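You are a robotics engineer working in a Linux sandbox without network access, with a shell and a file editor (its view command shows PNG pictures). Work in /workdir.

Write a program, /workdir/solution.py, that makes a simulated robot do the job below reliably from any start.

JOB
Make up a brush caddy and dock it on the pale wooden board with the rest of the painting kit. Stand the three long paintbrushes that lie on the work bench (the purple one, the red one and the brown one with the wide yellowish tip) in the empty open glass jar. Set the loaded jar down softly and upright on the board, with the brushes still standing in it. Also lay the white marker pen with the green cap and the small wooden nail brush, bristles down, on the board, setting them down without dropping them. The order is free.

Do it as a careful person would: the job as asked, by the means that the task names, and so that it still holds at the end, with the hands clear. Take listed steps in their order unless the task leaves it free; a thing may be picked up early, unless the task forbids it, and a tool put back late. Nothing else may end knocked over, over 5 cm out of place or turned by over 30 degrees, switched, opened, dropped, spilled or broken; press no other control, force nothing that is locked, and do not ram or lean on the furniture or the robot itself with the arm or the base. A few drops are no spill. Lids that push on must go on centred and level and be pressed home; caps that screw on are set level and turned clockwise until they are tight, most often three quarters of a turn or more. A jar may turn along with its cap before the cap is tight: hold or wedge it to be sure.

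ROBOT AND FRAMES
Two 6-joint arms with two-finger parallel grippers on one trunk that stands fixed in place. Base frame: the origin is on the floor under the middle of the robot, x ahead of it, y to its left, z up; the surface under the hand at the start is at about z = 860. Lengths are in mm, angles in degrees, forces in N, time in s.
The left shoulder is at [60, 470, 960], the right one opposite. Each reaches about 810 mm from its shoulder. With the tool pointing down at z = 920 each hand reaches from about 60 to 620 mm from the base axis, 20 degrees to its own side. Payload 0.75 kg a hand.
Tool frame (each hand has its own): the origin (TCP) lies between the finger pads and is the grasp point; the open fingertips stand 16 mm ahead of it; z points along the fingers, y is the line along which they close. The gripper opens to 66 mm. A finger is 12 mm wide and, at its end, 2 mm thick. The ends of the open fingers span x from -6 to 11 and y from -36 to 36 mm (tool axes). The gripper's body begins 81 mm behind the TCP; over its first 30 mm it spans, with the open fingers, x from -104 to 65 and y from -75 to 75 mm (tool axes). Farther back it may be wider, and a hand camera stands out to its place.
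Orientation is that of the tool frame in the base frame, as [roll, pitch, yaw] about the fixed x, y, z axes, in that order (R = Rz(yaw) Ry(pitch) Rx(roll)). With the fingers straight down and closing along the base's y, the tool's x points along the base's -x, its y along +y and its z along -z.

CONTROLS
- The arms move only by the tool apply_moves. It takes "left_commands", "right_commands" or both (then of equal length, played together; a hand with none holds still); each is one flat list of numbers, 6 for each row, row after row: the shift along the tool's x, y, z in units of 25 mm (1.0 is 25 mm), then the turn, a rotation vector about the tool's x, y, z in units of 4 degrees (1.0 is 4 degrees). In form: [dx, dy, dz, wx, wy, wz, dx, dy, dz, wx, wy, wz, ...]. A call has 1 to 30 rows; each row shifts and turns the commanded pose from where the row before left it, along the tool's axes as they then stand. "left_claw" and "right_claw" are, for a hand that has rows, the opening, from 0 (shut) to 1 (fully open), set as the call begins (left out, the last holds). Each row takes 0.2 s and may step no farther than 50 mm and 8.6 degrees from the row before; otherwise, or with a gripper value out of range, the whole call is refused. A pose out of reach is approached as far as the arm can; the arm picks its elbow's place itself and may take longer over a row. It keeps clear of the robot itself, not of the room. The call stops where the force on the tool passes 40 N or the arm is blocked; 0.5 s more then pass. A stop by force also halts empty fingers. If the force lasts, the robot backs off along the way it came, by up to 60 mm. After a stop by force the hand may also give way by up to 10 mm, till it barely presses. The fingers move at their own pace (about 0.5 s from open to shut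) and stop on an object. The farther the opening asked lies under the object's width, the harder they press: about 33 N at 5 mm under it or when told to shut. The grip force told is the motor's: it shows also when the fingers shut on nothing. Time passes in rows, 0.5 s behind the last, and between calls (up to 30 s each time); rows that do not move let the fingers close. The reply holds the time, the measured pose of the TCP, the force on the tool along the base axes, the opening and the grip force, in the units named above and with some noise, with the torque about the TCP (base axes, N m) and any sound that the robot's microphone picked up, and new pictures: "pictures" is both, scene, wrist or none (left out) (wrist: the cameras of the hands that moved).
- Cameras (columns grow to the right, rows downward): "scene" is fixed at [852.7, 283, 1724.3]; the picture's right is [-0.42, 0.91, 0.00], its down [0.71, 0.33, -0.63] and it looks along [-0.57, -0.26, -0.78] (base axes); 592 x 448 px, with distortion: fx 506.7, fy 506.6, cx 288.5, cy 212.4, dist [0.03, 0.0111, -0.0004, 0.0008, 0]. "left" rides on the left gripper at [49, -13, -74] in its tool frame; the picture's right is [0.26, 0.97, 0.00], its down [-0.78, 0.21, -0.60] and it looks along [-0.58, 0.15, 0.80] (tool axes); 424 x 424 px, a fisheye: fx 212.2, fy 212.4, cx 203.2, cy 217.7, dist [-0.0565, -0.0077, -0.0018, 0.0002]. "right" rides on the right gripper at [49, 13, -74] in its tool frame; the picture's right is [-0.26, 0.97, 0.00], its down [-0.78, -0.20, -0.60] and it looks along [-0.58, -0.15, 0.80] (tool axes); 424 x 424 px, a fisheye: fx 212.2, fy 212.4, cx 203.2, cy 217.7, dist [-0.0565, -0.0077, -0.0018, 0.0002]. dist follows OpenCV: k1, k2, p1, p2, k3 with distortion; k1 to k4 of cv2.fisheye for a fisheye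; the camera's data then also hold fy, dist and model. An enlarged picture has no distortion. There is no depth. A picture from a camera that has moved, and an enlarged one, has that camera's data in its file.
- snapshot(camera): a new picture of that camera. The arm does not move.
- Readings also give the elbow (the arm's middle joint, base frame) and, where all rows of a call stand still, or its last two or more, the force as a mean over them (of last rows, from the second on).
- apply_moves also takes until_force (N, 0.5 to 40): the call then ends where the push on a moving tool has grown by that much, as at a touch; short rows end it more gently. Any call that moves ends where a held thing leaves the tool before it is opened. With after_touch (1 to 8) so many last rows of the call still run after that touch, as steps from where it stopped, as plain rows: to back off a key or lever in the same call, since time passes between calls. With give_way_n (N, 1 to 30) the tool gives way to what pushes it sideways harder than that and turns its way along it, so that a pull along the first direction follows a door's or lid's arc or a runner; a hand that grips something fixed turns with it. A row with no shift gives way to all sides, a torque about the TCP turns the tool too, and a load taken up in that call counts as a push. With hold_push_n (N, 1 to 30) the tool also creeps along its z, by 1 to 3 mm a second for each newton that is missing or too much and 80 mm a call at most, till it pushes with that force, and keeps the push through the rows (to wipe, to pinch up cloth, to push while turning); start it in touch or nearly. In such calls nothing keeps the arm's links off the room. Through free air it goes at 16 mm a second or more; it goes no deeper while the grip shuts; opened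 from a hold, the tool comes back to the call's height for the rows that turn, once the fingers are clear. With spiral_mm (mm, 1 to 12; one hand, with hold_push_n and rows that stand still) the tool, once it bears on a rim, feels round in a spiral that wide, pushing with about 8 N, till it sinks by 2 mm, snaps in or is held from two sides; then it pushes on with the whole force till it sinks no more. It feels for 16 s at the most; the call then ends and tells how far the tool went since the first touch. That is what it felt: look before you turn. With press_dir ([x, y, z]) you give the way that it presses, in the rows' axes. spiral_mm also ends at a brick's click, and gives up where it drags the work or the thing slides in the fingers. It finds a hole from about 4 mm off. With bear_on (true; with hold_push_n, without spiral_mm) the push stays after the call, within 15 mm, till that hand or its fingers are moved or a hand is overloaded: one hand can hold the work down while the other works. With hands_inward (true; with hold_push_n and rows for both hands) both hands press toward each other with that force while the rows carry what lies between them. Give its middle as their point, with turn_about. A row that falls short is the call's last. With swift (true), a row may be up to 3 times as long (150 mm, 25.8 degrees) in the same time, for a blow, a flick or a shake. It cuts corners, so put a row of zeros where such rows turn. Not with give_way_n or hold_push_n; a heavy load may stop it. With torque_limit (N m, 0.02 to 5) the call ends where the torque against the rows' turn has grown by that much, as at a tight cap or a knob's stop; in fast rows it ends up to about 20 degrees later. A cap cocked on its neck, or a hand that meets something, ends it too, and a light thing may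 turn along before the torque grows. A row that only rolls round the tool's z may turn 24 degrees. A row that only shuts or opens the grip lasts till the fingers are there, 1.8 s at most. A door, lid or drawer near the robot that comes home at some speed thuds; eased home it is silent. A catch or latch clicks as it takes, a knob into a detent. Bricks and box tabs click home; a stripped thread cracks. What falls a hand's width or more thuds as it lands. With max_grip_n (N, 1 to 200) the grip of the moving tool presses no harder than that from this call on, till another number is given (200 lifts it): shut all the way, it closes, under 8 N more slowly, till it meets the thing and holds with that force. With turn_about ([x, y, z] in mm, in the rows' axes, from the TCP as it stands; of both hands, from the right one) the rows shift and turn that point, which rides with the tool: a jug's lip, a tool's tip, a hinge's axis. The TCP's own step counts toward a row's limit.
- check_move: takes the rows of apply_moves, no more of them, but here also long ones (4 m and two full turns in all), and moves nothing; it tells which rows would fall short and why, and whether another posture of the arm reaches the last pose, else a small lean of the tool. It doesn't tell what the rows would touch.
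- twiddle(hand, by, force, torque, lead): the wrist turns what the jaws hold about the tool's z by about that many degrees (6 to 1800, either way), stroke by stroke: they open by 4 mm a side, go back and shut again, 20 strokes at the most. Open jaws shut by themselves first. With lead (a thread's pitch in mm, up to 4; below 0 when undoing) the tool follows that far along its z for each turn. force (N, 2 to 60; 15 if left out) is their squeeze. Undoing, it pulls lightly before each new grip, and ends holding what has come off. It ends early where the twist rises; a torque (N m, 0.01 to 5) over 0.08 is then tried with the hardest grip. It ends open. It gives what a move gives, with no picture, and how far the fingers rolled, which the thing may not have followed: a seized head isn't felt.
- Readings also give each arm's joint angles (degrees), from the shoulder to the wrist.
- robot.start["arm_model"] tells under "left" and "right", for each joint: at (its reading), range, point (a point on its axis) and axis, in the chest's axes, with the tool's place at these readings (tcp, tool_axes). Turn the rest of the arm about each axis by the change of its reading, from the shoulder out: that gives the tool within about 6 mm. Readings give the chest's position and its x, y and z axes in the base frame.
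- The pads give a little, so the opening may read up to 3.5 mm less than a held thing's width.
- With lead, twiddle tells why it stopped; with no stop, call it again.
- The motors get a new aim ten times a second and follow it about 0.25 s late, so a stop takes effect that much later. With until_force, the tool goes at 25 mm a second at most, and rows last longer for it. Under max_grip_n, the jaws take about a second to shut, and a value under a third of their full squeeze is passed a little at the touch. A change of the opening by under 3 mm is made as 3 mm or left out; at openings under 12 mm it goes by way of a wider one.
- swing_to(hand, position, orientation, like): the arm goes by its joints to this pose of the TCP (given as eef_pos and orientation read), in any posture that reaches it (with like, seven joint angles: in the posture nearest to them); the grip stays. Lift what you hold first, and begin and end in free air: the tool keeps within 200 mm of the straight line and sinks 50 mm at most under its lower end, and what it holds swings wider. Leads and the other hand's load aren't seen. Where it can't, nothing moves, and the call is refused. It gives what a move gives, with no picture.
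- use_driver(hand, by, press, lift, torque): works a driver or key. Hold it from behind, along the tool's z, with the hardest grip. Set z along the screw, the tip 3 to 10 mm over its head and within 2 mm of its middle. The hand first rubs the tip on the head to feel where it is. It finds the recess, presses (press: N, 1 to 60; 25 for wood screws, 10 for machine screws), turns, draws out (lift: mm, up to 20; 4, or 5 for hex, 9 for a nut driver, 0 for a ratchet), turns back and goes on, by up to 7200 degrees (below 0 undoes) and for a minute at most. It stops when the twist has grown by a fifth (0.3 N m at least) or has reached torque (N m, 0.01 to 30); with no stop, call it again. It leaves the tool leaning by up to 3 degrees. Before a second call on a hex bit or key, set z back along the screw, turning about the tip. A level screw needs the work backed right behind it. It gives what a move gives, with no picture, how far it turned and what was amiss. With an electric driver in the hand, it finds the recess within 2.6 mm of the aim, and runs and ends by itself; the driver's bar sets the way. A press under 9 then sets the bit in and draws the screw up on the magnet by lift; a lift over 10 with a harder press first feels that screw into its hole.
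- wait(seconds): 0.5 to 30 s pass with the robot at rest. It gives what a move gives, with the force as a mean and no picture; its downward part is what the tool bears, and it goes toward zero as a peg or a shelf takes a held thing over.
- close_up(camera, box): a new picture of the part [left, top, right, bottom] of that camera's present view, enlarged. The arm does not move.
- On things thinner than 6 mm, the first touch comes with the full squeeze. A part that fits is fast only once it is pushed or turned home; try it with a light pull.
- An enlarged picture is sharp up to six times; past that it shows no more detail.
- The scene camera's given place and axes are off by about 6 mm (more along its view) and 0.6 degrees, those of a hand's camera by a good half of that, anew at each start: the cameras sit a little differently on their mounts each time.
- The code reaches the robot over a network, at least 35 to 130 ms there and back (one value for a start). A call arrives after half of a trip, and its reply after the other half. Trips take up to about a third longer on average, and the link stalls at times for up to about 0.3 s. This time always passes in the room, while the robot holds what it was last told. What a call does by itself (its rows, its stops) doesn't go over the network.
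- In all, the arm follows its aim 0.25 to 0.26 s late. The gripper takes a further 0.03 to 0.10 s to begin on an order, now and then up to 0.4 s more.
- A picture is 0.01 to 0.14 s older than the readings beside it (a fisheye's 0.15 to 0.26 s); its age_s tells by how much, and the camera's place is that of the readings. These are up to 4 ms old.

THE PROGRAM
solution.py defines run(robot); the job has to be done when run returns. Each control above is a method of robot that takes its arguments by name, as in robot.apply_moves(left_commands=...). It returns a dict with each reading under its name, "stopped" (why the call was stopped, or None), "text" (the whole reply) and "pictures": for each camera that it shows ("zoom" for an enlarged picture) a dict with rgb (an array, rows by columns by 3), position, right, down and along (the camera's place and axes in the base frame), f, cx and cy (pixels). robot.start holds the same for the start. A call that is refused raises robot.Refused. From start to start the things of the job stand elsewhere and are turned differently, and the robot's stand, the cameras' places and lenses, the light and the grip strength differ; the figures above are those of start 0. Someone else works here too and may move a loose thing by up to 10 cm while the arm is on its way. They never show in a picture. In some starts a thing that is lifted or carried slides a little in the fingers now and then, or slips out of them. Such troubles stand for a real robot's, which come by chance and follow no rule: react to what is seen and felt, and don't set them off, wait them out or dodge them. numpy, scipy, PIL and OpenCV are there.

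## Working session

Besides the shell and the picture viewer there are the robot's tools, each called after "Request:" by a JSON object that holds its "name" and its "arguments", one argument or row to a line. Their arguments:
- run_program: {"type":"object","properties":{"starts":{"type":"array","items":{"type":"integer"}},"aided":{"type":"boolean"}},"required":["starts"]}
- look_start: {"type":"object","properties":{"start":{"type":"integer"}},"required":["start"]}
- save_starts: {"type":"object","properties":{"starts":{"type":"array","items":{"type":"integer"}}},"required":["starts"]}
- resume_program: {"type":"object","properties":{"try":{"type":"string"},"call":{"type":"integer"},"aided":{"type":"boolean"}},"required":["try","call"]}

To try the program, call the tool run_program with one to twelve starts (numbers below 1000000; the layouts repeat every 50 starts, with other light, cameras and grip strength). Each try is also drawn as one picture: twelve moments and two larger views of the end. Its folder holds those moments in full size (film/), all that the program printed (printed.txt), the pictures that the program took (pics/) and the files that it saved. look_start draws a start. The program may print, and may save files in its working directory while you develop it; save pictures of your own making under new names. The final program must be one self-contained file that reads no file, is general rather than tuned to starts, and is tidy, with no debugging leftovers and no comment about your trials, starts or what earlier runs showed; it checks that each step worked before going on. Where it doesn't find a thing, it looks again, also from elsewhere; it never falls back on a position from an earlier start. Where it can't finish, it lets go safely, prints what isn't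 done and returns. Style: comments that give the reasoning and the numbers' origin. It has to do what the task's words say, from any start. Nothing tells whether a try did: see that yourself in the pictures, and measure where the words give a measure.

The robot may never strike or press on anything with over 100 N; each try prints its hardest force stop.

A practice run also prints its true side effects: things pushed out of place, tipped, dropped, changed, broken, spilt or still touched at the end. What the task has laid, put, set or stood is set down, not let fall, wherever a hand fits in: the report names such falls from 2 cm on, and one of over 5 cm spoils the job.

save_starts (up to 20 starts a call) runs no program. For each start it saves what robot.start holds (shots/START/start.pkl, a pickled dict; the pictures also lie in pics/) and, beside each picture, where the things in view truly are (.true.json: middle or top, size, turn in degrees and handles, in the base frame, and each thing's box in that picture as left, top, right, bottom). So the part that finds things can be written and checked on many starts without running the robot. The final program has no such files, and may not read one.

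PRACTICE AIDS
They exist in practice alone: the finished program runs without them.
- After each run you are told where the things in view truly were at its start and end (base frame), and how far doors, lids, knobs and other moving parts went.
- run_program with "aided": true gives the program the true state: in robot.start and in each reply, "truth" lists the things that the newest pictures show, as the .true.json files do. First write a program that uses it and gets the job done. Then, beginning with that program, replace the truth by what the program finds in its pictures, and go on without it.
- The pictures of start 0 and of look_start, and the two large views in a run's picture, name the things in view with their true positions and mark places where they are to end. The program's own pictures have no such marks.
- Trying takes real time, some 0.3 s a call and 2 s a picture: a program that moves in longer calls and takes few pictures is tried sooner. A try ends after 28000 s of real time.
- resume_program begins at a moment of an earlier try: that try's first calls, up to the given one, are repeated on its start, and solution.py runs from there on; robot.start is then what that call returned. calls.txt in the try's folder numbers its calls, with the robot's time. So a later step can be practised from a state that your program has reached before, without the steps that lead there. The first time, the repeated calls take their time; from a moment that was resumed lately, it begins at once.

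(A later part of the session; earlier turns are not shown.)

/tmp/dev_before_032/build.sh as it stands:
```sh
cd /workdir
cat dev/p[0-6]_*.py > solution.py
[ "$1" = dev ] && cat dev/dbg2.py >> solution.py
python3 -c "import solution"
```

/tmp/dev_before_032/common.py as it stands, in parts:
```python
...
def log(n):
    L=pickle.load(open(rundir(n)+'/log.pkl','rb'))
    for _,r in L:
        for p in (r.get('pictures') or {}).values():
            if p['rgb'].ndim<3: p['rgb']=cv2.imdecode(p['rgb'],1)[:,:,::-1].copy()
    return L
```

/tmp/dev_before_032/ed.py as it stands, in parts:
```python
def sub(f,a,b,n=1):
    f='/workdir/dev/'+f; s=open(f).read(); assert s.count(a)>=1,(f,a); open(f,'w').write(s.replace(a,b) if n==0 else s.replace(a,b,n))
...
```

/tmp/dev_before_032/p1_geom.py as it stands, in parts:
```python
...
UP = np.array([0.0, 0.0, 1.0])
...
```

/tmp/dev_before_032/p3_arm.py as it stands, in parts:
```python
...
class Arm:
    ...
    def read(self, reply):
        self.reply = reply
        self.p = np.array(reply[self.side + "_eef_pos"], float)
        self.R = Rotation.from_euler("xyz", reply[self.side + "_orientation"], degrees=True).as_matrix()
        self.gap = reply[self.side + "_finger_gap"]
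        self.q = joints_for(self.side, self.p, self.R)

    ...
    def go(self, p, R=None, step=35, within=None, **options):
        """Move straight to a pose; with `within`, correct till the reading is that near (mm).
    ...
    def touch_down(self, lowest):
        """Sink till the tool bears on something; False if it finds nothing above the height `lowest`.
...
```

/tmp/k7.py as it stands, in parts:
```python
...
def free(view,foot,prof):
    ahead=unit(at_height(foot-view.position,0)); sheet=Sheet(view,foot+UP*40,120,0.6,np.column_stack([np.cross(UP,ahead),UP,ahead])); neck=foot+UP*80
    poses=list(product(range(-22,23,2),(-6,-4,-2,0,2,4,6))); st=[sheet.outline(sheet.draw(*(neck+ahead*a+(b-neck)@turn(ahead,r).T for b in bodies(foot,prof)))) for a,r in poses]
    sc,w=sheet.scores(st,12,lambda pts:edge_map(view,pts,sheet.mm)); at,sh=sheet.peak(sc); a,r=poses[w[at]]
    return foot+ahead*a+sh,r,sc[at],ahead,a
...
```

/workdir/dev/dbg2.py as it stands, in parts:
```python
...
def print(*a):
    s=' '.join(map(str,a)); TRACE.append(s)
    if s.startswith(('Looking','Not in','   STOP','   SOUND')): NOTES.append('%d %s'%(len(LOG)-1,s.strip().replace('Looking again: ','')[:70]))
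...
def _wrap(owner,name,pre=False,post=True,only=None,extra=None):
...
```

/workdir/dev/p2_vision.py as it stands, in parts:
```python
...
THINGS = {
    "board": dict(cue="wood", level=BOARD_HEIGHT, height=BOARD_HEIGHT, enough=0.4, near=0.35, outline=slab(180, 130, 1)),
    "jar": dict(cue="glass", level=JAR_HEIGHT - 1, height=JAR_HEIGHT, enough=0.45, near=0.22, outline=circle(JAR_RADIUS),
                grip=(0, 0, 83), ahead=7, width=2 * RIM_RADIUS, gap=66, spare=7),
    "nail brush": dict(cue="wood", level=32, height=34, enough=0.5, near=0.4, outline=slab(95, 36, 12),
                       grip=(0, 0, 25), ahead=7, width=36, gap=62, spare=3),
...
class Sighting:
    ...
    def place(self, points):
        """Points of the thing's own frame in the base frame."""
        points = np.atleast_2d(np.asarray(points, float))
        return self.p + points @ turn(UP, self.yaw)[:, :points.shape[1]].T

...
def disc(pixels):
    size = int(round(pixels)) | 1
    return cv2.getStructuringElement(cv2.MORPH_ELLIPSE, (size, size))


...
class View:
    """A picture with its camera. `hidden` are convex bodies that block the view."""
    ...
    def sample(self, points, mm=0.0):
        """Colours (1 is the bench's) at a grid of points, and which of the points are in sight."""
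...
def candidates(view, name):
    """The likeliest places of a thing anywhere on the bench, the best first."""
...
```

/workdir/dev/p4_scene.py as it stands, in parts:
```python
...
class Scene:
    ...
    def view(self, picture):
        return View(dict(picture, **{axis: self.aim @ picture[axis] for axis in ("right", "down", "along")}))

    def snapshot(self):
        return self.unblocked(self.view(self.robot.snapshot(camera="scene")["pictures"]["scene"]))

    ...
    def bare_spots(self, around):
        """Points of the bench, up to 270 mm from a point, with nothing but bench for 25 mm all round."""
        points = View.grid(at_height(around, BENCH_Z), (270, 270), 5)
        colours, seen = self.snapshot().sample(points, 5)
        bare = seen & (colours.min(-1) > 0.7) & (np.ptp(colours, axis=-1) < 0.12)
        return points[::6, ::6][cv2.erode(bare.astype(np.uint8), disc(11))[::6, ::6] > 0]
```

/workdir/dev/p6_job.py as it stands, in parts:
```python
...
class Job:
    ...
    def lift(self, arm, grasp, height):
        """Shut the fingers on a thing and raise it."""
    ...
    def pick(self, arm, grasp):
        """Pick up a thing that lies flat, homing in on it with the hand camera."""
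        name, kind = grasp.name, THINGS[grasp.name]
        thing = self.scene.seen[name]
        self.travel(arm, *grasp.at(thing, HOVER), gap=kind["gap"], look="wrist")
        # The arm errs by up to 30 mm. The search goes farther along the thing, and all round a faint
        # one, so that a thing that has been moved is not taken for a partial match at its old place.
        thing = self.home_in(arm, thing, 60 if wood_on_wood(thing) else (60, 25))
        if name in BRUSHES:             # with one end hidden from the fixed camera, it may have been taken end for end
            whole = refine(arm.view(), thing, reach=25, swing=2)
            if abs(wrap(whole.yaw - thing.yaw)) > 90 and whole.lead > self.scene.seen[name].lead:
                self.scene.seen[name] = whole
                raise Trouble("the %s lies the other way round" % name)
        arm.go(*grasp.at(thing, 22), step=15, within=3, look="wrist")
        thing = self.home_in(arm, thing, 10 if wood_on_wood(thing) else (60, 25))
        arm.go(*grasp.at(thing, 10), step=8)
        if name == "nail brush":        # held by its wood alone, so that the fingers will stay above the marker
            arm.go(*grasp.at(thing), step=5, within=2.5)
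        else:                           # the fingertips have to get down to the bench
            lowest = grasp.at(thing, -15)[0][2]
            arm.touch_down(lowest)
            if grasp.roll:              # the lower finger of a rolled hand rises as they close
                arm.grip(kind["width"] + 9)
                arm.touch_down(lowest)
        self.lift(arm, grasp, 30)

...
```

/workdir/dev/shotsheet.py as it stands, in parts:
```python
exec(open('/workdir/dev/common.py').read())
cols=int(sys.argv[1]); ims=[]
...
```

```bash
cd /workdir && cat dev/p2_vision.py
```

```text
# -------------------------------------------------------------------- things

BENCH_Z = 860.0
BOARD_HEIGHT, JAR_HEIGHT = 18.0, 86.0
JAR_RADIUS, RIM_RADIUS, MOUTH_RADIUS = 33.5, 28.0, 23.0


def rod(*stations):
    """Outline from (distance along the thing, width) pairs."""
    s = np.array(stations, float)
    return np.vstack([s * [1, 0.5], s[::-1] * [1, -0.5]])


def slab(length, width, corner):
    """Outline of a rectangle with rounded corners."""
    a = np.radians(np.concatenate([np.linspace(k, k + 90, 5) for k in (0, 90, 180, 270)]))
    signs = np.repeat([[1, 1], [-1, 1], [-1, -1], [1, -1]], 5, axis=0)
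    return signs * [length / 2 - corner, width / 2 - corner] + corner * np.column_stack([np.cos(a), np.sin(a)])


def circle(radius):
    return slab(2 * radius, 2 * radius, radius)


def cylinder(first, last, radius=9):
    """Points on the ends of a cylinder that lies along x."""
    return np.array([(x, y, radius + z) for x in (first, last) for y, z in circle(radius)])


# Shapes in mm, measured in rectified close-ups; +x runs to the bristles or to the cap.
# cue: the map it shows in. level: height of the outline that is matched, above its support.
# enough: the score that confirms it in a close-up. near: the same from just above it, where less of it shows.
# grip: the point that the fingers take, `ahead` of the TCP; it is `width` thick, and they come `gap` apart.
# spare: how much higher than that it can still be held.
# hue: (R - G, B - G) of a handle, in logs, against the bench.
HANDLE = dict(cue="thin", level=5, height=10, enough=0.6, near=0.5, ahead=11, width=9, gap=34, spare=2.5)
THINGS = {
    "board": dict(cue="wood", level=BOARD_HEIGHT, height=BOARD_HEIGHT, enough=0.4, near=0.35, outline=slab(180, 130, 1)),
    "jar": dict(cue="glass", level=JAR_HEIGHT - 1, height=JAR_HEIGHT, enough=0.45, near=0.22, outline=circle(JAR_RADIUS),
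                grip=(0, 0, 83), ahead=7, width=2 * RIM_RADIUS, gap=66, spare=7),
    "nail brush": dict(cue="wood", level=32, height=34, enough=0.5, near=0.4, outline=slab(95, 36, 12),
                       grip=(0, 0, 25), ahead=7, width=36, gap=62, spare=3),
    "marker": dict(cue="green", level=9, height=18, enough=0.55, near=0.35, outline=rod((-67.5, 18), (67.5, 18)),
                   grip=(2, 0, 9), ahead=7, width=18, gap=42, spare=4),
    "purple brush": dict(HANDLE, grip=(20, 0, 5), hue=(0.22, 0.17), outline=rod(
        (-103, 3.5), (-45, 9), (-10, 10), (45, 9.5), (83, 14), (103, 16))),
    "red brush": dict(HANDLE, grip=(26, 0, 5), hue=(0.56, 0.1), outline=rod(
        (-97, 2.5), (-45, 7), (0, 9.5), (50, 9), (82, 13), (97, 14))),
    "brown brush": dict(HANDLE, grip=(18, 0, 5), hue=(0.22, -0.25), outline=rod(
        (-99.5, 3), (-35, 9.5), (30, 9.5), (66, 14), (90, 22), (99.5, 18))),
}
BRUSHES = ["purple brush", "red brush", "brown brush"]


class Sighting:
    """Where a thing was seen: `p` is the point of its support under its middle."""

    def __init__(self, name, p, yaw=0.0, score=0.0):
        self.name, self.p, self.yaw, self.score = name, np.asarray(p, float), float(yaw), float(score)
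        self.lead = 0.0         # how much better a brush fits this way round than end for end

    def place(self, points):
        """Points of the thing's own frame in the base frame."""
        points = np.atleast_2d(np.asarray(points, float))
        return self.p + points @ turn(UP, self.yaw)[:, :points.shape[1]].T

    def body(self, margin=0.0):
        """Corners of the prism that holds the thing, `margin` wider all round."""
        outline = THINGS[self.name]["outline"]
        foot = self.place(outline + margin * np.sign(outline))
        return np.vstack([foot, foot + UP * THINGS[self.name]["height"]])

    def ring(self, height, scale=1.0):
        """Points about 5 mm apart along the outline, `height` above the support."""
        corners = THINGS[self.name]["outline"] * scale
        corners = np.vstack([corners, corners[:1]])
        run = np.append(0, np.cumsum(np.linalg.norm(np.diff(corners, axis=0), axis=1)))
        steps = np.arange(0, run[-1], 5)
        return self.place(np.column_stack([np.interp(steps, run, c) for c in corners.T])) + UP * height

    def surface(self):
        """Points on the thing's sides and top."""
        top = THINGS[self.name]["height"]
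        return np.vstack([self.ring(z) for z in np.arange(top, 0, -15)] + [self.ring(top, s) for s in (0.3, 0.65)])

    def inset(self, points):
        """How far the outermost of the points lies inside this thing's rectangle, seen from above."""
        own = (np.atleast_2d(points) - self.p) @ turn(UP, self.yaw)
        return (THINGS[self.name]["outline"].max(0) - np.abs(own[:, :2])).min()


# -------------------------------------------------------------------- seeing

UNSURE = 0.35       # a point out of sight speaks neither for a thing nor against it


def ramp(values, low, high):
    return np.clip((values - low) / (high - low), 0, 1).astype(np.float32)


def disc(pixels):
    size = int(round(pixels)) | 1
    return cv2.getStructuringElement(cv2.MORPH_ELLIPSE, (size, size))


def filled(shape, outlines):
    """Outlines (in pixels) drawn into a 0/1 image."""
    image = np.zeros(shape, np.uint8)
    for outline in outlines:
        cv2.fillPoly(image, [np.round(np.asarray(outline) * 16).astype(np.int32)], 1, shift=4)
    return image


def hull(points):
    return cv2.convexHull(np.asarray(points, np.float32))[:, 0]


class View:
    """A picture with its camera. `hidden` are convex bodies that block the view."""

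    def __init__(self, picture, hidden=()):
        self.camera = picture
        self.position = np.asarray(picture["position"], float)
        self.axes = np.column_stack([picture[k] for k in ("right", "down", "along")])
        self.rgb = np.asarray(picture["rgb"], np.float32)
        shape = self.rgb.shape[:2]
        self.clear = 1 - filled(shape, [hull(self.project(body)) for body in hidden])
        if picture.get("model") == "fisheye":
            # The lens draws a circle as wide as the picture; the corners stay black.
            v, u = np.indices(shape)
            self.clear[np.hypot(u - shape[1] / 2, v - shape[0] / 2) > shape[0] / 2 - 5] = 0
        self.white = np.ones(3, np.float32)
        colours, seen = self.sample(self.grid(np.array([430, 0, BENCH_Z]), (220, 600), 5))
        if seen.sum() > 20:
            # The pale blue bench is the brightest thing in blue; only wood under a sheen comes near, and that is redder.
            colours = colours[seen & (colours[..., 2] > 0.8 * np.percentile(colours[seen, 2], 97))]
            warmth = colours[:, 0] / colours[:, 2]
            self.white = np.median(colours[warmth < np.percentile(warmth, 10) + 0.1], axis=0)

    def without(self, bodies):
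        """The same view with more bodies blocking it."""
        view = copy.copy(self)
        view.clear = self.clear & ~filled(self.clear.shape, [hull(self.project(body)) for body in bodies])
        return view

    def project(self, points):
        c = self.camera
        x, y, z = np.moveaxis((np.asarray(points, float) - self.position) @ self.axes, -1, 0)
        if c.get("model") == "fisheye":
            k, r = c["dist"], np.hypot(x, y) + 1e-9
            t = np.minimum(np.arctan2(r, z), 1.5)
            scale = t * (1 + k[0] * t**2 + k[1] * t**4 + k[2] * t**6 + k[3] * t**8) / r
            x, y = x * scale, y * scale
        else:
            x, y = x / np.maximum(z, 1), y / np.maximum(z, 1)
            if c.get("dist") is not None:
                k, r2 = c["dist"], np.minimum(x * x + y * y, 2)
                scale = 1 + k[0] * r2 + k[1] * r2**2 + k[4] * r2**3
                x, y = (x * scale + 2 * k[2] * x * y + k[3] * (r2 + 2 * x * x),
                        y * scale + k[2] * (r2 + 2 * y * y) + 2 * k[3] * x * y)
        return np.stack([c["cx"] + c["f"] * x, c["cy"] + c.get("fy", c["f"]) * y], -1)

    @staticmethod
    def grid(centre, half, mm, axes=np.eye(3)):
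        """Points of a plane about `centre`: columns along axes[:, 0], rows along axes[:, 1]."""
        nu, nv = (int(round(h / mm)) for h in half)
        v, u = np.mgrid[-nv:nv + 1, -nu:nu + 1] * float(mm)
        return centre + u[..., None] * axes[:, 0] + v[..., None] * axes[:, 1]

    def sample(self, points, mm=0.0):
        """Colours (1 is the bench's) at a grid of points, and which of the points are in sight."""
        at = np.clip(self.project(points), -5, 2000).astype(np.float32)
        rgb = self.rgb
        middle = points[points.shape[0] // 2, points.shape[1] // 2]
        pixels = mm * self.camera["f"] / np.linalg.norm(middle - self.position)
        if pixels > 1.5:                # a coarse grid would skip thin lines
            rgb = cv2.GaussianBlur(rgb, (0, 0), 0.35 * pixels)
        colours = cv2.remap(rgb, at[..., 0], at[..., 1], cv2.INTER_LINEAR, borderMode=cv2.BORDER_REPLICATE)
        seen = cv2.remap(self.clear, at[..., 0], at[..., 1], cv2.INTER_NEAREST) > 0
        return (colours + 4) / self.white, seen

    def cast(self, points, through, normal=UP):
        """Where the camera's rays through the points meet a plane."""
        rays = np.asarray(points, float) - self.position
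        return self.position + rays * ((through - self.position) @ normal / (rays @ normal))[..., None]


def surroundings(colours, pixels):
    """The colours with every dark feature narrower than `pixels` painted over."""
    smooth = cv2.GaussianBlur(colours, (0, 0), 0.8)
    return cv2.morphologyEx(smooth, cv2.MORPH_CLOSE, np.ones((int(pixels) | 1,) * 2, np.uint8))


def cue_map(cue, view, points, mm):
    """How much each point of a grid looks like a kind of thing: 0 to 1, UNSURE where it can't be told."""
    colours, seen = view.sample(points, mm)
    r, g, b = np.moveaxis(np.log(colours), -1, 0)
    if cue == "thin":       # brushes keep under 0.6 of the light in some channel, shadows over 0.85
        backdrop = surroundings(colours, 28 / mm)
        likeness, sure = ramp((colours / backdrop).min(-1), 0.85, 0.6), backdrop[..., 1] > 0.45
    elif cue == "green":
        likeness, sure = ramp(g - np.maximum(r, b), 0.06, 0.22), True
    elif cue == "wood":
        # The brighter wood looks, the less of its colour is left: a third under a sheen, a fifth if overexposed.
        gain = 1 + 2 * ramp(r, -0.2, 0.15) + 3 * ramp(view.white.min(), 250, 258) * ramp(g, -0.1, -0.03)
        likeness = ramp((r - b) * gain, 0.12, 0.3) * ramp((g - b) * gain, 0.05, 0.15)
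        # Dark wood may be a side in the shade or the floor beyond the bench.
        likeness, sure = likeness * (1 - (1 - UNSURE) * ramp(r, -0.45, -0.7)), True
    elif cue == "lines":    # the edges of glass refract into lines a millimetre wide
        grey = np.clip(128 + 70 * g, 0, 255).astype(np.uint8)
        fine = np.abs(grey / 70 - cv2.medianBlur(grey, int(4 / mm) | 1) / 70)
        likeness, sure = ramp(cv2.GaussianBlur(fine, (0, 0), 0.8 / mm), 0.02, 0.1), True
    else:                   # glass, twice: the bench seen through it is grey, and its edges are narrow dark lines
        grey = ramp((colours / surroundings(colours, 100 / mm)).mean(-1), 0.92, 0.72) * ramp(g, -1.3, -0.95)
        dark = ramp((colours / surroundings(colours, 14 / mm)).mean(-1), 0.95, 0.8)
        likeness = np.dstack([grey, dark]) * ramp(colours.max(-1) / colours.min(-1), 1.4, 1.2)[..., None]
        seen, sure = seen[..., None], True
    return np.where(seen & sure, likeness, UNSURE).astype(np.float32)


def edge_field(image, faint):
    """Edges as vectors at twice their angle, so that it doesn't matter which side is the brighter.

    Their length nears 1 where the slope per pixel is well over `faint`."""
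    down, right = np.gradient(cv2.GaussianBlur(image.astype(np.float32), (0, 0), 1), axis=(0, 1))
    slope = np.atleast_3d(right + 1j * down)
    field = (slope**2).sum(-1) / ((np.abs(slope)**2).sum(-1) + faint**2)
    return np.dstack([field.real, field.imag]).astype(np.float32)


def edge_map(view, points, mm, faint=0.06):
    """The sharp edges on a grid of points; shadows and wood grain change by under 0.03 a mm."""
    colours, seen = view.sample(points, mm)
    return edge_field(np.log(colours + 0.05), faint * mm) * seen[..., None]


def glass_edges(view, points, mm):
    """Edges as faint as those of glass, less those of the dark brushes, which would pass for a side of the jar."""
    dark = (view.sample(points, mm)[0][..., 1] < 0.4).astype(np.uint8)
    broad = cv2.dilate(cv2.morphologyEx(dark, cv2.MORPH_OPEN, disc(3.5 / mm)), disc(7 / mm))
    return edge_map(view, points, mm, 0.02) * (1 - broad)[..., None]


def wood_edges(view, points, mm):
    """The sharp edges that have wood on one side at least."""
    wood = (cue_map("wood", view, points, mm) > 0.3).astype(np.uint8)
    return edge_map(view, points, mm) * cv2.dilate(wood, disc(5 / mm))[..., None]


def change_map(view, before, points, tint=0.0):
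    """How much a grid of points differs from an earlier view, the hand's soft shadows aside.

    What is looked for is dark, and may not show against a dark ground with at least that tint."""
    (now, seen), (then, seen_then) = view.sample(points), before.sample(points)
    change = cv2.GaussianBlur(np.log((now + 0.05) / (then + 0.05)), (0, 0), 1)
    # A shadow dims all colours alike, by a fifth at most.
    likeness = np.maximum(ramp(np.abs(change).max(-1), 0.18, 0.4), ramp(np.ptp(change, axis=-1), 0.1, 0.25))
    alike = (then[..., 1] < 0.45) & (np.ptp(then, axis=-1) >= tint)
    likeness = np.where(alike, np.maximum(likeness, UNSURE), likeness)
    return np.where(seen & seen_then, likeness, UNSURE).astype(np.float32)


class Sheet:
    """A sheet through `centre`, on which bodies are drawn as the camera sees them. It is level unless given axes."""

    def __init__(self, view, centre, size, mm, axes=np.eye(3)):
        self.view, self.centre, self.mm, self.half, self.axes = view, centre, mm, int(size / mm), axes

    def draw(self, *bodies, convex=True):
        outlines = [(self.view.cast(body, self.centre, self.axes[:, 2]) - self.centre) @ self.axes[:, :2] / self.mm + self.half
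                    for body in bodies]
        return filled((2 * self.half + 1,) * 2, map(hull, outlines) if convex else outlines)

    def stencil(self, parts, body, beyond=None):
        """Weights that sum to 1 over the parts and to -1 over a 7 mm band round them, off the body."""
        band = cv2.dilate(np.max(parts, axis=0), disc(17 / self.mm)) & ~body
        gaps = [band] if beyond is None else [band, beyond]
        return sum(sign * m / max(m.sum(), 1) / len(masks) for sign, masks in ((1.0, parts), (-1.0, gaps)) for m in masks)

    @staticmethod
    def outline(body):
        """Weights for an edge map along a drawn body's outline."""
        field = edge_field(body, 0.25)
        return field / max(np.linalg.norm(field, axis=-1).sum(), 1)

    def hoop(self, middle, inner, outer):
        """A level ring between two radii, drawn."""
        inside, outside = (self.draw(Sighting("jar", middle).place(circle(radius))) for radius in (inner, outer))
        return outside & ~inside

    def cropped(self, weights):
        dv, du = np.abs(np.argwhere(weights)[:, :2] - self.half).max(0, initial=1)
        return weights[self.half - dv:self.half + dv + 1, self.half - du:self.half + du + 1].astype(np.float32)

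    def scores(self, stencils, reach, cue_of):
        """The best score, and the stencil that gave it, for each shift within `reach` (x, y in mm)."""
        stencils = [self.cropped(weights) for weights in stencils]
        reach = np.round(np.broadcast_to(reach, 2) / self.mm).astype(int)
        half = reach + np.max([s.shape[1::-1] for s in stencils], axis=0) // 2
        cue = cue_of(View.grid(self.centre, half * self.mm, self.mm, self.axes))
        scores = []
        for weights in stencils:
            v, u = (np.array(cue.shape[:2]) - weights.shape[:2]) // 2 - reach[::-1]
            scores.append(cv2.matchTemplate(cue[v:cue.shape[0] - v, u:cue.shape[1] - u], weights, cv2.TM_CCORR))
        return np.max(scores, axis=0), np.argmax(scores, axis=0)

    def peak(self, scores):
        """The index of the best score and the shift that it stands for."""
        v, u = np.unravel_index(scores.argmax(), scores.shape)
        return (v, u), self.axes[:, :2] @ [u - scores.shape[1] // 2, v - scores.shape[0] // 2] * self.mm


def jar_bodies(foot):
    """The jar's neck and its belly."""
    def rings(*layers):
        return np.vstack([Sighting("jar", foot + UP * z).place(circle(radius)) for radius, z in layers])

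    return rings((RIM_RADIUS, JAR_HEIGHT - 1), (29, 68)), rings((29, 70), (33.3, 59), (33.3, 8), (29.5, 1))


def wood_on_wood(thing):
    """The nail brush has the board's colour; there only its outline shows."""
    return thing.name == "nail brush" and thing.p[2] > BENCH_Z


def stencil_of(sheet, thing):
    """The stencil of a thing of the job at a supposed place."""
    outline, level = THINGS[thing.name]["outline"], THINGS[thing.name]["level"]

    def layer(height, shape=outline):
        return thing.place(shape) + UP * height

    if thing.name in BRUSHES:   # weighted by length, not by area, or the slender end would hardly count
        body = cv2.dilate(sheet.draw(layer(1), layer(5), layer(9), convex=False), disc(3 / sheet.mm))
        core = sheet.draw(layer(level), convex=False)
        return sheet.stencil([core & sheet.draw(layer(level, rod((x, 30), (x + 35, 30)))) for x in range(-105, 105, 35)], body)
    if thing.name == "marker":  # its green plug and cap, less what the white barrel hides of them
        plug, barrel, cap = (sheet.draw(thing.place(cylinder(*ends))) for ends in ((-66, -58), (-58, 23), (23, 68)))
        camera = (sheet.view.position - thing.p) @ heading(thing.yaw)
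        parts = [plug & ~(barrel * (camera > -58)), cap & ~(barrel * (camera < 23))]
        return sheet.stencil(parts, parts[0] | parts[1])
    if thing.name == "jar":     # greyest at its foot, unless that mirrors the light; then its lines have to do
        body = sheet.draw(*jar_bodies(thing.p))
        lines = [sheet.hoop(thing.p + UP * level, MOUTH_RADIUS - 1, RIM_RADIUS), sheet.hoop(thing.p + UP * 3, 24, 32),
                 body & ~cv2.erode(body, disc(9 / sheet.mm))]
        return np.dstack([0.5 * sheet.stencil([sheet.draw(layer(3, circle(30))), body], body), sheet.stencil(lines, body)])
    # The nail brush's wood ends 16 mm above its support, where its bristles begin.
    body = sheet.draw(np.vstack([layer(16 if thing.name == "nail brush" else 0), layer(level)]))
    if wood_on_wood(thing):
        return 1.5 * sheet.outline(body)    # its edges are faint: a true match gets two thirds
    return sheet.stencil([body & ~cv2.erode(body, disc(24 / sheet.mm))], body)


def scan(view, name, near, reach, yaws, mm, count=1, axes=np.eye(3)):
    """The best matches of a thing within `reach` (mm along the two level axes) of `near`, at the given yaws."""
    kind = THINGS[name]
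    sheet = Sheet(view, near + UP * kind["level"], 1.25 * kind["outline"].max() + 1.5 * kind["level"] + 15, mm, axes)
    stencils = [stencil_of(sheet, Sighting(name, near, yaw)) for yaw in yaws]
    if wood_on_wood(Sighting(name, near)):
        scores, which = sheet.scores(stencils, reach, lambda points: wood_edges(view, points, mm))
    else:
        scores, which = sheet.scores(stencils, reach, lambda points: cue_map(kind["cue"], view, points, mm))
    found = []
    for _ in range(count):
        at, shift = sheet.peak(scores)
        found.append(Sighting(name, near + shift, yaws[which[at]], scores[at]))
        # Rule out this match, and the same streak matched farther along itself.
        zone = rod((-150, 22), (150, 22)) if name in BRUSHES else circle(35)
        gone = (found[-1].place(zone) - near) @ axes[:, :2] / mm + np.array(scores.shape[::-1]) // 2
        scores[filled(scores.shape, [gone]) > 0] = -1
    return found


def fit_rim(view, jar, reach):
    """The jar fitted in a close-up, by the fine lines of its rim and outline."""
    sheet = Sheet(view, jar.p + UP * (JAR_HEIGHT - 1), 150, 0.7)
    body = sheet.draw(*jar_bodies(jar.p))
    rim = sheet.hoop(sheet.centre, MOUTH_RADIUS, RIM_RADIUS)
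    stencil = sheet.stencil([rim, body & ~cv2.erode(body, disc(6 / sheet.mm))], body)
    scores, _ = sheet.scores([stencil], reach, lambda points: cue_map("lines", view, points, sheet.mm))
    at, shift = sheet.peak(scores)
    return Sighting("jar", jar.p + shift, 0, scores[at])


def fit_tip(view, before, tip, axis, reach):
    """How far a hanging brush's tip appears from `tip`, at that height, and the score of the match.

    It is looked for within `reach`, along the line of sight and across it."""
    sheet = Sheet(view, tip, 130, 0.7, turn(UP, bearing(tip - view.position)))
    stencils = []
    for swing in range(-15, 16, 5):
        along = turn(unit(view.position - tip), swing) @ axis
        axes = np.array([along, unit(np.cross(along, view.position - tip))])
        point, shaft, body, beyond = (sheet.draw(tip + rod(*stations) @ axes) for stations in (
            [(1, 1.5), (20, 2)], [(20, 2), (60, 4)], [(-2, 6), (60, 13), (85, 14)], [(-22, 3), (-3, 3)]))
        stencils.append(sheet.stencil([point, shaft], body, beyond))
    scores, _ = sheet.scores(stencils, reach, lambda points: change_map(view, before, points, 0.08))
    at, shift = sheet.peak(scores)
    return shift, scores[at]


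def fit_fingers(view, before, p, R, gap, reach):
    """How far the open fingers appear from where they are read, at their height, and the score."""
    sheet = Sheet(view, p + R[:, 2] * FINGER_TIP, 200, 0.7)
    pieces = [sheet.draw(p + body @ R.T) for body in finger_bodies(gap)]
    stencil = sheet.stencil([pieces[k] for k in FINGER_ENDS], np.max(pieces, axis=0))
    scores, _ = sheet.scores([stencil], reach, lambda points: change_map(view, before, points))
    at, shift = sheet.peak(scores)
    return shift, scores[at]


def fit_mount(view, p, R, mirror):
    """How far a hand camera sits from its given place (tool axes; up to 10 mm), told by its own open fingertips."""
    # The fingers as the left camera sees them, cast onto the plane of their tips: x and y in the tool frame.
    outlines = [(8.3, -33.5), (-2, -33.5), (-60, -53), (-5.3, -70)], [(8.3, 33.5), (-2, 33.5), (-59, 70), (-0.3, 70)]
    normal, moment = np.zeros((3, 3)), np.zeros(3)
    for outline in outlines:
        corners = p + np.array([(x, y * mirror, FINGER_TIP) for x, y in outline]) @ R.T
        tip = corners[:2].mean(0)
        sheet = Sheet(view, tip, 22, 0.3, R)
        scores, _ = sheet.scores([sheet.outline(sheet.draw(corners))], 14, lambda points: edge_map(view, points, sheet.mm))
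        at, shift = sheet.peak(scores)
        if scores[at] < 0.5:
            return np.zeros(3)
        # The camera lies where the two lines of sight cross, if they are laid through the true tips.
        ray = unit(tip + shift - view.position)
        across = np.eye(3) - np.outer(ray, ray)
        normal, moment = normal + across, moment + across @ tip
    return (np.linalg.solve(normal, moment) - view.position) @ R


def fit_jar(view, jar, reach):
    """The jar fitted from the side by a hand camera; its size tells how far off it is."""
    ahead = unit(at_height(jar.p - view.position, 0))
    sheet = Sheet(view, jar.p + UP * 40, 120, 0.8, np.column_stack([np.cross(UP, ahead), UP, ahead]))
    neck = jar.p + UP * 80
    stencils, poses = [], list(product(range(-reach, reach + 1, 2), (-5, -2.5, 0, 2.5, 5)))
    for depth, roll in poses:       # the hand may be rolled by some degrees more than it reads
        bodies = (neck + ahead * depth + (body - neck) @ turn(ahead, roll).T for body in jar_bodies(jar.p))
        stencils.append(sheet.outline(sheet.draw(*bodies)))
    scores, which = sheet.scores(stencils, reach, lambda points: glass_edges(view, points, sheet.mm))
    at, shift = sheet.peak(scores)
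    return Sighting("jar", jar.p + ahead * poses[which[at]][0] + shift, 0, scores[at])


def strip(view, brush):
    """Colours and cue on a strip along a brush, in 1 mm steps: 25 rows across it, 191 columns along."""
    points = view.grid(brush.p + UP * 5, (125, 30), 1, turn(UP, brush.yaw))
    return view.sample(points)[0][18:-18, 30:-30], cue_map("thin", view, points, 1)[18:-18, 30:-30]


def refine(view, rough, reach=8, swing=4, mm=1.0):
    """A rough sighting fitted more closely. A brush is also tried end for end."""
    yaws = rough.yaw + np.linspace(-swing, swing, 2 * int(swing) + 1)
    if rough.name not in BRUSHES:
        fit = scan(view, rough.name, rough.p, reach, yaws, mm)[0]
        if wood_on_wood(fit):   # the marker's edges may pass for its sides, but the marker is not wood
            fit.score -= np.mean(cue_map("wood", view, fit.ring(32, 0.6)[:, None], mm) < 0.2)
        return fit
    fits = [scan(view, rough.name, rough.p, reach, yaws + flip, mm)[0] for flip in (0, 180)]
    for fit in fits:        # the head is the wider end; a pencil has no wider end
        cue = strip(view, fit)[1]
        fit.score += 0.4 * (cue[:, -30:].mean() - cue[:, :30].mean()) - hue_error(view, fit)
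    worse, best = sorted(fits, key=lambda fit: fit.score)
    best.lead = best.score - worse.score
    return best


def hue_error(view, brush):
    """How badly the colour of a streak's handle suits the brush that it is taken for."""
    colours, cue = (a[10:15, 40:130] for a in strip(view, brush))
    if np.sum(cue > 0.5) < 20:
        return 1.0
    r, g, b = np.log(colours[cue > 0.5].mean(0))
    hue = np.array([r - g, b - g]) / max(-g, 0.3)       # per unit of darkness, so that blur doesn't matter
    errors = {name: np.linalg.norm(hue - THINGS[name]["hue"]) for name in BRUSHES}
    # Light and camera shift a hue by up to 0.2; the three handles lie 0.35 or more apart.
    # Taking one of them for another does no harm, as they are much alike in shape, so that counts half.
    least = min(errors.values())
    return max(least - 0.2, 0) + (errors[brush.name] - least) / 2


# The part of the bench that the two arms cover: its middle and its half sizes.
WORK_MIDDLE, WORK_HALF = np.array([450.0, 0.0, BENCH_Z]), (280, 560)


def candidates(view, name):
    """The likeliest places of a thing anywhere on the bench, the best first."""
    if name in BRUSHES:         # a coarse match may lie far along the streak
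        rough = scan(view, name, WORK_MIDDLE, WORK_HALF, np.arange(0, 360, 4), 2.5, count=6)
        fits = [refine(view, streak, reach=45, swing=3, mm=1.5) for streak in rough]
    else:
        yaws = {"jar": [0], "marker": np.arange(0, 360, 6)}.get(name, np.arange(0, 180, 8))
        rough = scan(view, name, WORK_MIDDLE, WORK_HALF, yaws, 2.5, count=5)
        fits = [refine(view, thing, swing=0 if name == "jar" else 6, mm=1.5) for thing in rough]
    return sorted(fits, key=lambda fit: -fit.score)[:4]


def clutter(view):
    """Points that may lie inside something tall: columns that hide the bench all the way from its level up.

    Nearer than x = 300 the bench may end. The pigment jars, the tallest things, are 115 mm high."""
    feet = view.grid(np.array([550.0, 0.0, BENCH_Z]), (250, 650), 10)
    solid, points = True, []
    for height in range(0, 121, 10):
        colours, seen = view.sample(feet + UP * height, 4)
        solid = solid & seen & ((colours.min(-1) < 0.75) | (np.ptp(colours, axis=-1) > 0.15))
        if height in (40, 60, 80, 100, 120):
            points.append(feet[solid] + UP * height)
    return np.vstack(points)
```

```bash
cd /workdir && cat dev/dbg2.py | cut -c1-200; grep -l STOP runs/03*_start*/trace.txt; grep -B8 -A3 "^  127 grip" runs/034_start86/trace.txt | cut -c1-150
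```

```text
# ======================= DEV LOGGER =======================
import pickle,time,traceback,builtins
np.set_printoptions(precision=1,suppress=True,linewidth=220)
TN={'purple brush':'purple flat brush','red brush':'red flat brush','brown brush':'wide bristle brush','marker':'marker pen','nail brush':'nail brush','board':'birch painting panel','jar':'open empty 
LOG=[]; TAG=['']; TRUE={}; JOB=[]; TRACE=[]; NOTES=[]
def print(*a):
    s=' '.join(map(str,a)); TRACE.append(s)
    if s.startswith(('Looking','Not in','   STOP','   SOUND')): NOTES.append('%d %s'%(len(LOG)-1,s.strip().replace('Looking again: ','')[:70]))
def _truth(r):
    for t in r.get('truth') or []:
        o=TRUE.get(t['name']); TRUE[t['name']]=t
        if o and 'centre' in t and 'centre' in o:
            d=np.array(t['centre'])-o['centre']; held=[TN[a.held.name] for a in JOB[0].arms.values() if a.held] if JOB else []
            if 'open empty jar' in held: held+=[TN[b] for b in BRUSHES]
            if t['name'] not in held and 'dye' not in t['name'] and (np.linalg.norm(d)>4 or abs(wrap(t.get('yaw',0)-o.get('yaw',0)))>8):
                print('   ~%d'%(len(LOG)-1),t['name'],'by',d,'to',t['centre'],'yaw',o.get('yaw'),t.get('yaw'),'tilt',t.get('tilt'))
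                if np.linalg.norm(d)>25 or t['name'] not in [TN[b] for b in BRUSHES] and np.linalg.norm(d)>8: NOTES.append('~%d %s %s'%(len(LOG)-1,t['name'][:10],d.astype(int)))
        if t['name']=='open empty jar' and t['tilt']>6 and not(o and o['tilt']>6): NOTES.append('%d jar tilt %d'%(len(LOG)-1,t['tilt']))
class Logged:
    def __init__(s,robot): s._r=robot; s.start=robot.start; s.Refused=robot.Refused; LOG.append(('start',robot.start)); _truth(robot.start)
    def __getattr__(s,n):
        f=getattr(s._r,n)
        def g(**k):
            r=f(**k); r['call']=(n,k); LOG.append((TAG[-1],r)); _truth(r)
            if r.get('stopped'): print('   STOP %d'%(len(LOG)-1),r['stopped'])
            snd=[l for l in r.get('text','').split('\n') if 'sound' in l.lower() or 'hear' in l.lower()]
            if snd: print('   SOUND %d'%(len(LOG)-1),snd)
            return r
        return g
def _err(f):
    t=TRUE.get(TN[f.name])
    if not t: return ''
    return 'err %s %.0f'%((f.p-t['centre'])[:2],0 if f.name=='jar' else wrap(f.yaw-t['yaw'],180 if f.name in('board','nail brush') else 360))
def _t(n):
    t=TRUE.get(TN[n]); return t and (t['centre'],t['yaw'],t['tilt'],t.get('foot_top_z'))
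def _fmt(v):
    if isinstance(v,Grasp): return '<%s %s az%d t%d r%d>'%(v.side,v.name,v.azimuth,v.tilt,v.roll)
    if isinstance(v,Sighting): return '<%s %s y%.0f s%.2f %s%s>'%(v.name,v.p,v.yaw,v.score,_err(v),' lead %.2f'%v.lead if v.lead else '')
    if isinstance(v,tuple): return ' '.join(map(_fmt,v))
    if isinstance(v,(float,np.floating)): return '%.2f'%v
    if isinstance(v,list) and v and isinstance(v[0],Sighting): return _fmt(v[0])
    if isinstance(v,(Arm,View,Job,Scene,Planner,dict,list)) or getattr(v,'ndim',0)==2: return ''
    return str(v)
def _wrap(owner,name,pre=False,post=True,only=None,extra=None):
    f=owner.get(name) if isinstance(owner,dict) else getattr(owner,name,None)
    if f is None: return
    def g(*a,**k):
        top=TAG[-1]; show=only is None or top in only
        if pre and show: print('%d'%len(LOG),name,_fmt(a))
        TAG.append(name if pre else top)
        try: r=f(*a,**k)
        finally: TAG.pop()
        if post and show: print('  %d'%(len(LOG)-1),name,'->',_fmt(r),extra(a,r) if extra else '')
        return r
    if isinstance(owner,dict): owner[name]=g
    else: setattr(owner,name,g)
_G=globals()
def _touch(a,r):
    arm=a[0]; s='z %.1f gap %.1f F %s'%(arm.p[2],arm.gap,arm.reply[arm.side+'_force'])
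    if arm.held and TRUE:
        t=_t(arm.held.name); s+=' '+str(t)
        if min(abs(_foot(arm.held.name)-860),abs(_foot(arm.held.name)-878))>2.5: NOTES.append('%d touch %s foot %d'%(len(LOG)-1,arm.held.name,t[3][0]))
    return s
def _foot(n): return _t(n)[0][2]-9 if n=='marker' else _t(n)[3][0]
def _inset(n):
    b=TRUE[TN['board']]; t=TRUE[TN[n]]
    return Sighting('board',b['centre'],b['yaw']).inset(Sighting(n,t['centre'],t['yaw']).ring(0))
def _apart(n,m):
    a,b=(Sighting(k,at_height(TRUE[TN[k]]['centre'],0),TRUE[TN[k]]['yaw']) for k in(n,m))
    return Solid([a.body()]).clearance(b.ring(9))
def _over(a,r):
    if not TRUE: return ''
    arm=a[1]; b=TRUE[TN[arm.held.name]]; h=heading(b['yaw']); c=abs(np.cos(np.radians(b['yaw']-bearing(arm.R[:,2]))))
    lean=np.radians(min(abs(90-b['tilt'])/max(c,0.3),12)); tip=np.array(b['centre'])+THINGS[arm.held.name]['outline'].min(0)[0]*(h*np.sin(lean)+UP*np.cos(lean))
    d=tip-TRUE[TN['jar']]['centre']-UP*43
    if np.hypot(*d[:2])>15 or abs(d[2]-WAY_IN[0][0]+JAR_HEIGHT)>7: NOTES.append('%d tip at %s'%(len(LOG)-1,d.round()))
    return 'true tip rel rim %s'%d
for _n in('calibrate','search','pick','pick_jar','bring_to_board','stand_in_jar','lower_into_jar','set_down'): _wrap(Job,_n,True,False)
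_wrap(Scene,'survey',True,False); _wrap(Scene,'inspect'); _wrap(Scene,'board_moved'); _wrap(Planner,'in_the_way'); _wrap(Scene,'has_fallen',extra=lambda a,r:_fmt(a[2]))
_wrap(Job,'home_in'); _wrap(_G,'scan',only=['set_down']); _wrap(_G,'refine',only=['pick']); _wrap(_G,'fit_rim',only=['pick_jar','stand_in_jar','set_down']); _wrap(_G,'fit_tip'); _wrap(_G,'fit_fingers'
_wrap(Planner,'roomiest',only=['bring_to_board']); _wrap(Planner,'standing',only=['stand_in_jar']); _wrap(Planner,'cost_after_docking'); _wrap(Planner,'gauging_spot'); _wrap(Job,'gauge'); _wrap(Job,'a
_wrap(Arm,'touch_down',extra=_touch); _wrap(Scene,'hidden',extra=lambda a,r:a[2].name)
_wrap(Job,'lift',extra=lambda a,r:'gap %.1f'%a[1].gap)
_gr=Arm.grip
def _grip(s,gap,*a,**k):
    _gr(s,gap,*a,**k)
    if gap==0:
        print('  %d grip -> %.1f z %.1f'%(len(LOG)-1,s.gap,s.p[2]))
        if len(LOG)>4 and any(r.get('call',(0,{}))[1].get(s.side+'_claw')==0 for _,r in LOG[-8:-1]): NOTES.append('%d regrip %.0f'%(len(LOG)-1,s.gap))
Arm.grip=_grip
_wrap(Job,'lower_into_jar',extra=lambda a,r:TRUE and str([_t(n) for n in BRUSHES+['jar'] if _t(n)[0][2]>890]))
_i=Job.__init__
def _init(s,r): _i(s,r); JOB.append(s)
Job.__init__=_init
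_run=run
def run(robot):
    t0=time.process_time()
    try: _run(Logged(robot))
    except Exception: builtins.print(traceback.format_exc()[-900:]); print(traceback.format_exc())
    finally:
        end='calls %d cpu %.0f'%(len(LOG),time.process_time()-t0); print('END',end)
        if TRUE:
            for n in TN: print('   ',n,_t(n))
            j=np.array(_t('jar')[0]); bad=[n for n in BRUSHES if np.hypot(*(_t(n)[0]-j)[:2])>45 or abs(_t(n)[3][0]-882)>9 or _t(n)[3][1]<1030]
            bad+=[n for n in LAYOUT if abs(_foot(n)-878)>2 or _inset(n)<-6 or n!='marker' and _t(n)[2]>5]
            end=('BAD %s '%bad if bad else 'OK ')+end+' inset %s apart %s'%([int(_inset(n)) for n in LAYOUT],[int(_apart(*p)) for p in(('marker','nail brush'),('marker','jar'),('nail brush','jar'))])
        builtins.print(end,'|','; '.join(NOTES[:9]))
        open('trace.txt','w').write('\n'.join(TRACE))
        for _,r in LOG:
            for p in (r.get('pictures') or {}).values(): p['rgb']=cv2.imencode('.jpg',np.ascontiguousarray(p['rgb'][:,:,::-1]),[cv2.IMWRITE_JPEG_QUALITY,97,cv2.IMWRITE_JPEG_SAMPLING_FACTOR,cv2.IMWRITE
        pickle.dump(LOG,open('log.pkl','wb'))
runs/030_start107/trace.txt
runs/034_start459/trace.txt
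116 stand_in_jar   <left red brush az180 t15 r0>
  116 standing -> 0.00 0 
117 pick   <left red brush az180 t15 r0>
  117 home_in -> <red brush [294.1 346.5 860. ] y273 s0.82 err [ -7.9 -18.5] 1> 
  117 refine -> <red brush [294.1 348.5 860. ] y273 s0.94 err [ -7.9 -16.5] 1 lead 0.40> 
  118 home_in -> <red brush [292.1 345.4 860. ] y273 s0.81 err [ -9.9 -19.6] 1> 
  122 touch_down -> True z 873.6 gap 34.3 F [0.5, -1.4, 11.7]
  123 grip -> 24.0 z 873.6
  127 grip -> 8.8 z 876.0
  128 lift -> None gap 8.8
  129 gauging_spot -> [459.1 251.6 860. ] 
  133 touch_down -> True z 992.6 gap 8.8 F [0.3, -0.8, 9.0] ([480.0, 243.0, 957.0], -124.0, 92, [859.0, 1054.0])
```

```bash
cd /workdir && cp -r dev /tmp/dev_before_035 && cat dev/common.py dev/ed.py && python3 - <<'E'
import sys; sys.path.insert(0,'dev')
from ed import *
sub('dev/p2_vision.py','''def surroundings(colours, pixels):''','''def bare(view, points, mm=0.0):
    """Which points of a grid show the bench and nothing else."""
    colours, seen = view.sample(points, mm)
    return seen & (colours.min(-1) > 0.7) & (np.ptp(colours, axis=-1) < 0.12)


def surroundings(colours, pixels):''')
sub('dev/p4_scene.py','''        colours, seen = self.snapshot().sample(points, 5)
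        bare = seen & (colours.min(-1) > 0.7) & (np.ptp(colours, axis=-1) < 0.12)
        return points[::6, ::6][cv2.erode(bare.astype(np.uint8), disc(11))[::6, ::6] > 0]
''','''        free = cv2.erode(bare(self.snapshot(), points, 5).astype(np.uint8), disc(11))
        return points[::6, ::6][free[::6, ::6] > 0]

    def near_edge(self, name):
        """Whether the bench may end just beside a thing, where the open fingertips will stand."""
        reach = THINGS[name]["gap"] / 2 + 6
        return not bare(self.overview, self.seen[name].place([(0, -reach), (0, reach)])[None]).all()
''')
sub('dev/p6_job.py','''                arm.touch_down(lowest)
        self.lift(arm, grasp, 30)''','''                arm.touch_down(lowest)
        if name == "marker" and self.scene.near_edge(name):
            # A fingertip that has sunk beyond the edge would catch there, and the other would roll the marker toward it.
            arm.go(arm.p + UP * kind["spare"], step=2, within=1.5)
        self.lift(arm, grasp, 30)''')
sub('dev/dbg2.py',"_wrap(Scene,'board_moved');","_wrap(Scene,'board_moved'); _wrap(Scene,'near_edge');")
E
sh dev/build.sh; ls shots | wc -l; ls shots | head -3; ls shots/$(ls shots | head -1) shots/$(ls shots | head -1)/pics
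```

```text
import pickle,json,time,sys,glob
exec(''.join(open(f).read() for f in sorted(glob.glob('/workdir/dev/p[0-6]_*.py'))))
np.set_printoptions(precision=2,suppress=True,linewidth=200)
TN={'purple brush':'purple flat brush','red brush':'red flat brush','brown brush':'wide bristle brush','marker':'marker pen','nail brush':'nail brush','board':'birch painting panel','jar':'open empty jar'}
def load(s): return pickle.load(open(f'/workdir/shots/{s}/start.pkl','rb'))
def true(s,cam='scene'): return {t['name']:t for t in json.load(open(f'/workdir/shots/{s}/pics/000_{cam}.true.json'))['things']}
def rundir(n):
    a,_,b=str(n).partition('.'); return glob.glob('/workdir/runs/%03d_start%s'%(int(a),b or '*'))[0]
def log(n):
    L=pickle.load(open(rundir(n)+'/log.pkl','rb'))
    for _,r in L:
        for p in (r.get('pictures') or {}).values():
            if p['rgb'].ndim<3: p['rgb']=cv2.imdecode(p['rgb'],1)[:,:,::-1].copy()
    return L
def sub(f,a,b,n=1):
    f='/workdir/dev/'+f; s=open(f).read(); assert s.count(a)>=1,(f,a); open(f,'w').write(s.replace(a,b) if n==0 else s.replace(a,b,n))
def between(f,a,b,new):
    f='/workdir/dev/'+f; s=open(f).read(); i=s.index(a); j=s.index(b,i) if b else len(s); open(f,'w').write(s[:i]+new+s[j:])
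160
0
1
10
shots/0:
pics
start.pkl

shots/0/pics:
000_left.json
000_left.png
000_left.true.json
000_right.json
000_right.png
000_right.true.json
000_scene.json
000_scene.png
000_scene.true.jsonTraceback (most recent call last):
  File "<stdin>", line 3, in <module>
  File "/workdir/dev/ed.py", line 2, in sub
    f='/workdir/dev/'+f; s=open(f).read(); assert s.count(a)>=1,(f,a); open(f,'w').write(s.replace(a,b) if n==0 else s.replace(a,b,n))
                           ~~~~^^^
FileNotFoundError: [Errno 2] No such file or directory: '/workdir/dev/dev/p2_vision.py'
```

```bash
cd /workdir && python3 - <<'E'
import sys; sys.path.insert(0,'dev')
from ed import *
sub('p2_vision.py','''def surroundings(colours, pixels):''','''def bare(view, points, mm=0.0):
    """Which points of a grid show the bench and nothing else."""
    colours, seen = view.sample(points, mm)
    return seen & (colours.min(-1) > 0.7) & (np.ptp(colours, axis=-1) < 0.12)


def surroundings(colours, pixels):''')
sub('p4_scene.py','''        colours, seen = self.snapshot().sample(points, 5)
        bare = seen & (colours.min(-1) > 0.7) & (np.ptp(colours, axis=-1) < 0.12)
        return points[::6, ::6][cv2.erode(bare.astype(np.uint8), disc(11))[::6, ::6] > 0]
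''','''        free = cv2.erode(bare(self.snapshot(), points, 5).astype(np.uint8), disc(11))
        return points[::6, ::6][free[::6, ::6] > 0]

    def near_edge(self, name):
        """Whether the bench may end just beside a thing, where the open fingertips will stand."""
        reach = THINGS[name]["gap"] / 2 + 6
        return not bare(self.overview, self.seen[name].place([(0, -reach), (0, reach)])[None]).all()
''')
sub('p6_job.py','''                arm.touch_down(lowest)
        self.lift(arm, grasp, 30)''','''                arm.touch_down(lowest)
        if name == "marker" and self.scene.near_edge(name):
            # A fingertip that has sunk beyond the edge would catch there, and the other would roll the marker toward it.
            arm.go(arm.p + UP * kind["spare"], step=2, within=1.5)
        self.lift(arm, grasp, 30)''')
sub('dbg2.py',"_wrap(Scene,'board_moved');","_wrap(Scene,'board_moved'); _wrap(Scene,'near_edge');")
E
sh dev/build.sh
cat > /tmp/ne.py <<'E'
exec(open('/workdir/dev/common.py').read())
rows=[]
for d in sorted(glob.glob('/workdir/runs/03[234]_start*')):
    n=d.split('/')[-1].replace('_start','.')
    L=log(n)
    pic=[r['pictures']['scene'] for t,r in L[1:] if r.get('call',[0])[0]=='snapshot'][0]
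    T={}
    for t,r in L[:14]:
        for x in r.get('truth') or []: T.setdefault(x['name'],x)
    v=View(pic); m=candidates(v,'marker')[0]
    ok=bare(v,m.place([(0,-27),(0,27)])[None])
    ref=[(T[k]['centre'][0]-x0) for k,x0 in (('mortar',386),('weighing dish',400),('recipe card',330),('batch stamp',480),('porcelain muller',535),('pigment spoon',600),('red pigment jar',632)) if k in T and 'centre' in T[k]]
    rows.append((T['marker pen']['centre'][0]-240-(ref[0] if ref else np.nan),T['marker pen']['yaw'],n,ok[0]))
for r in sorted(rows,key=lambda r:np.nan_to_num(r[0],nan=999)): print(r)
E
python3 /tmp/ne.py
```

```text
(11.0, 95.0, '032.289', array([ True, False]))
(17.0, 103.0, '032.267', array([ True, False]))
(18.0, 88.0, '032.213', array([ True, False]))
(18.0, 88.0, '032.63', array([ True, False]))
(18.0, 88.0, '033.63', array([ True, False]))
(19.0, 82.0, '033.355', array([ True, False]))
(19.0, 82.0, '034.405', array([ True, False]))
(21.0, -98.0, '034.459', array([False,  True]))
(27.0, -101.0, '032.107', array([ True,  True]))
(27.0, -101.0, '034.107', array([ True,  True]))
(28.0, -87.0, '032.224', array([ True,  True]))
(28.0, -93.0, '033.323', array([ True,  True]))
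(29.0, 118.0, '032.235', array([ True,  True]))
(29.0, 89.0, '033.366', array([ True,  True]))
(29.0, 89.0, '034.416', array([ True, False]))
(37.0, 88.0, '033.377', array([ True,  True]))
(37.0, 88.0, '034.377', array([ True,  True]))
(37.0, 88.0, '034.427', array([ True,  True]))
(39.0, -107.0, '034.481', array([ True,  True]))
(42.0, -82.0, '033.301', array([ True,  True]))
(45.0, 89.0, '032.278', array([ True,  True]))
(45.0, 89.0, '033.278', array([ True,  True]))
(45.0, 139.0, '034.470', array([ True,  True]))
(51.0, -94.0, '033.312', array([ True,  True]))
(62.0, -101.0, '032.256', array([ True,  True]))
(68.0, -85.0, '033.388', array([ True,  True]))
(68.0, -85.0, '034.438', array([ True,  True]))
(71.0, 90.0, '032.86', array([ True,  True]))
(71.0, 90.0, '034.86', array([ True,  True]))
(81.0, -79.0, '033.334', array([ True,  True]))
(125.0, -119.0, '032.150', array([ True,  True]))
(125.0, -119.0, '032.200', array([ True,  True]))
```

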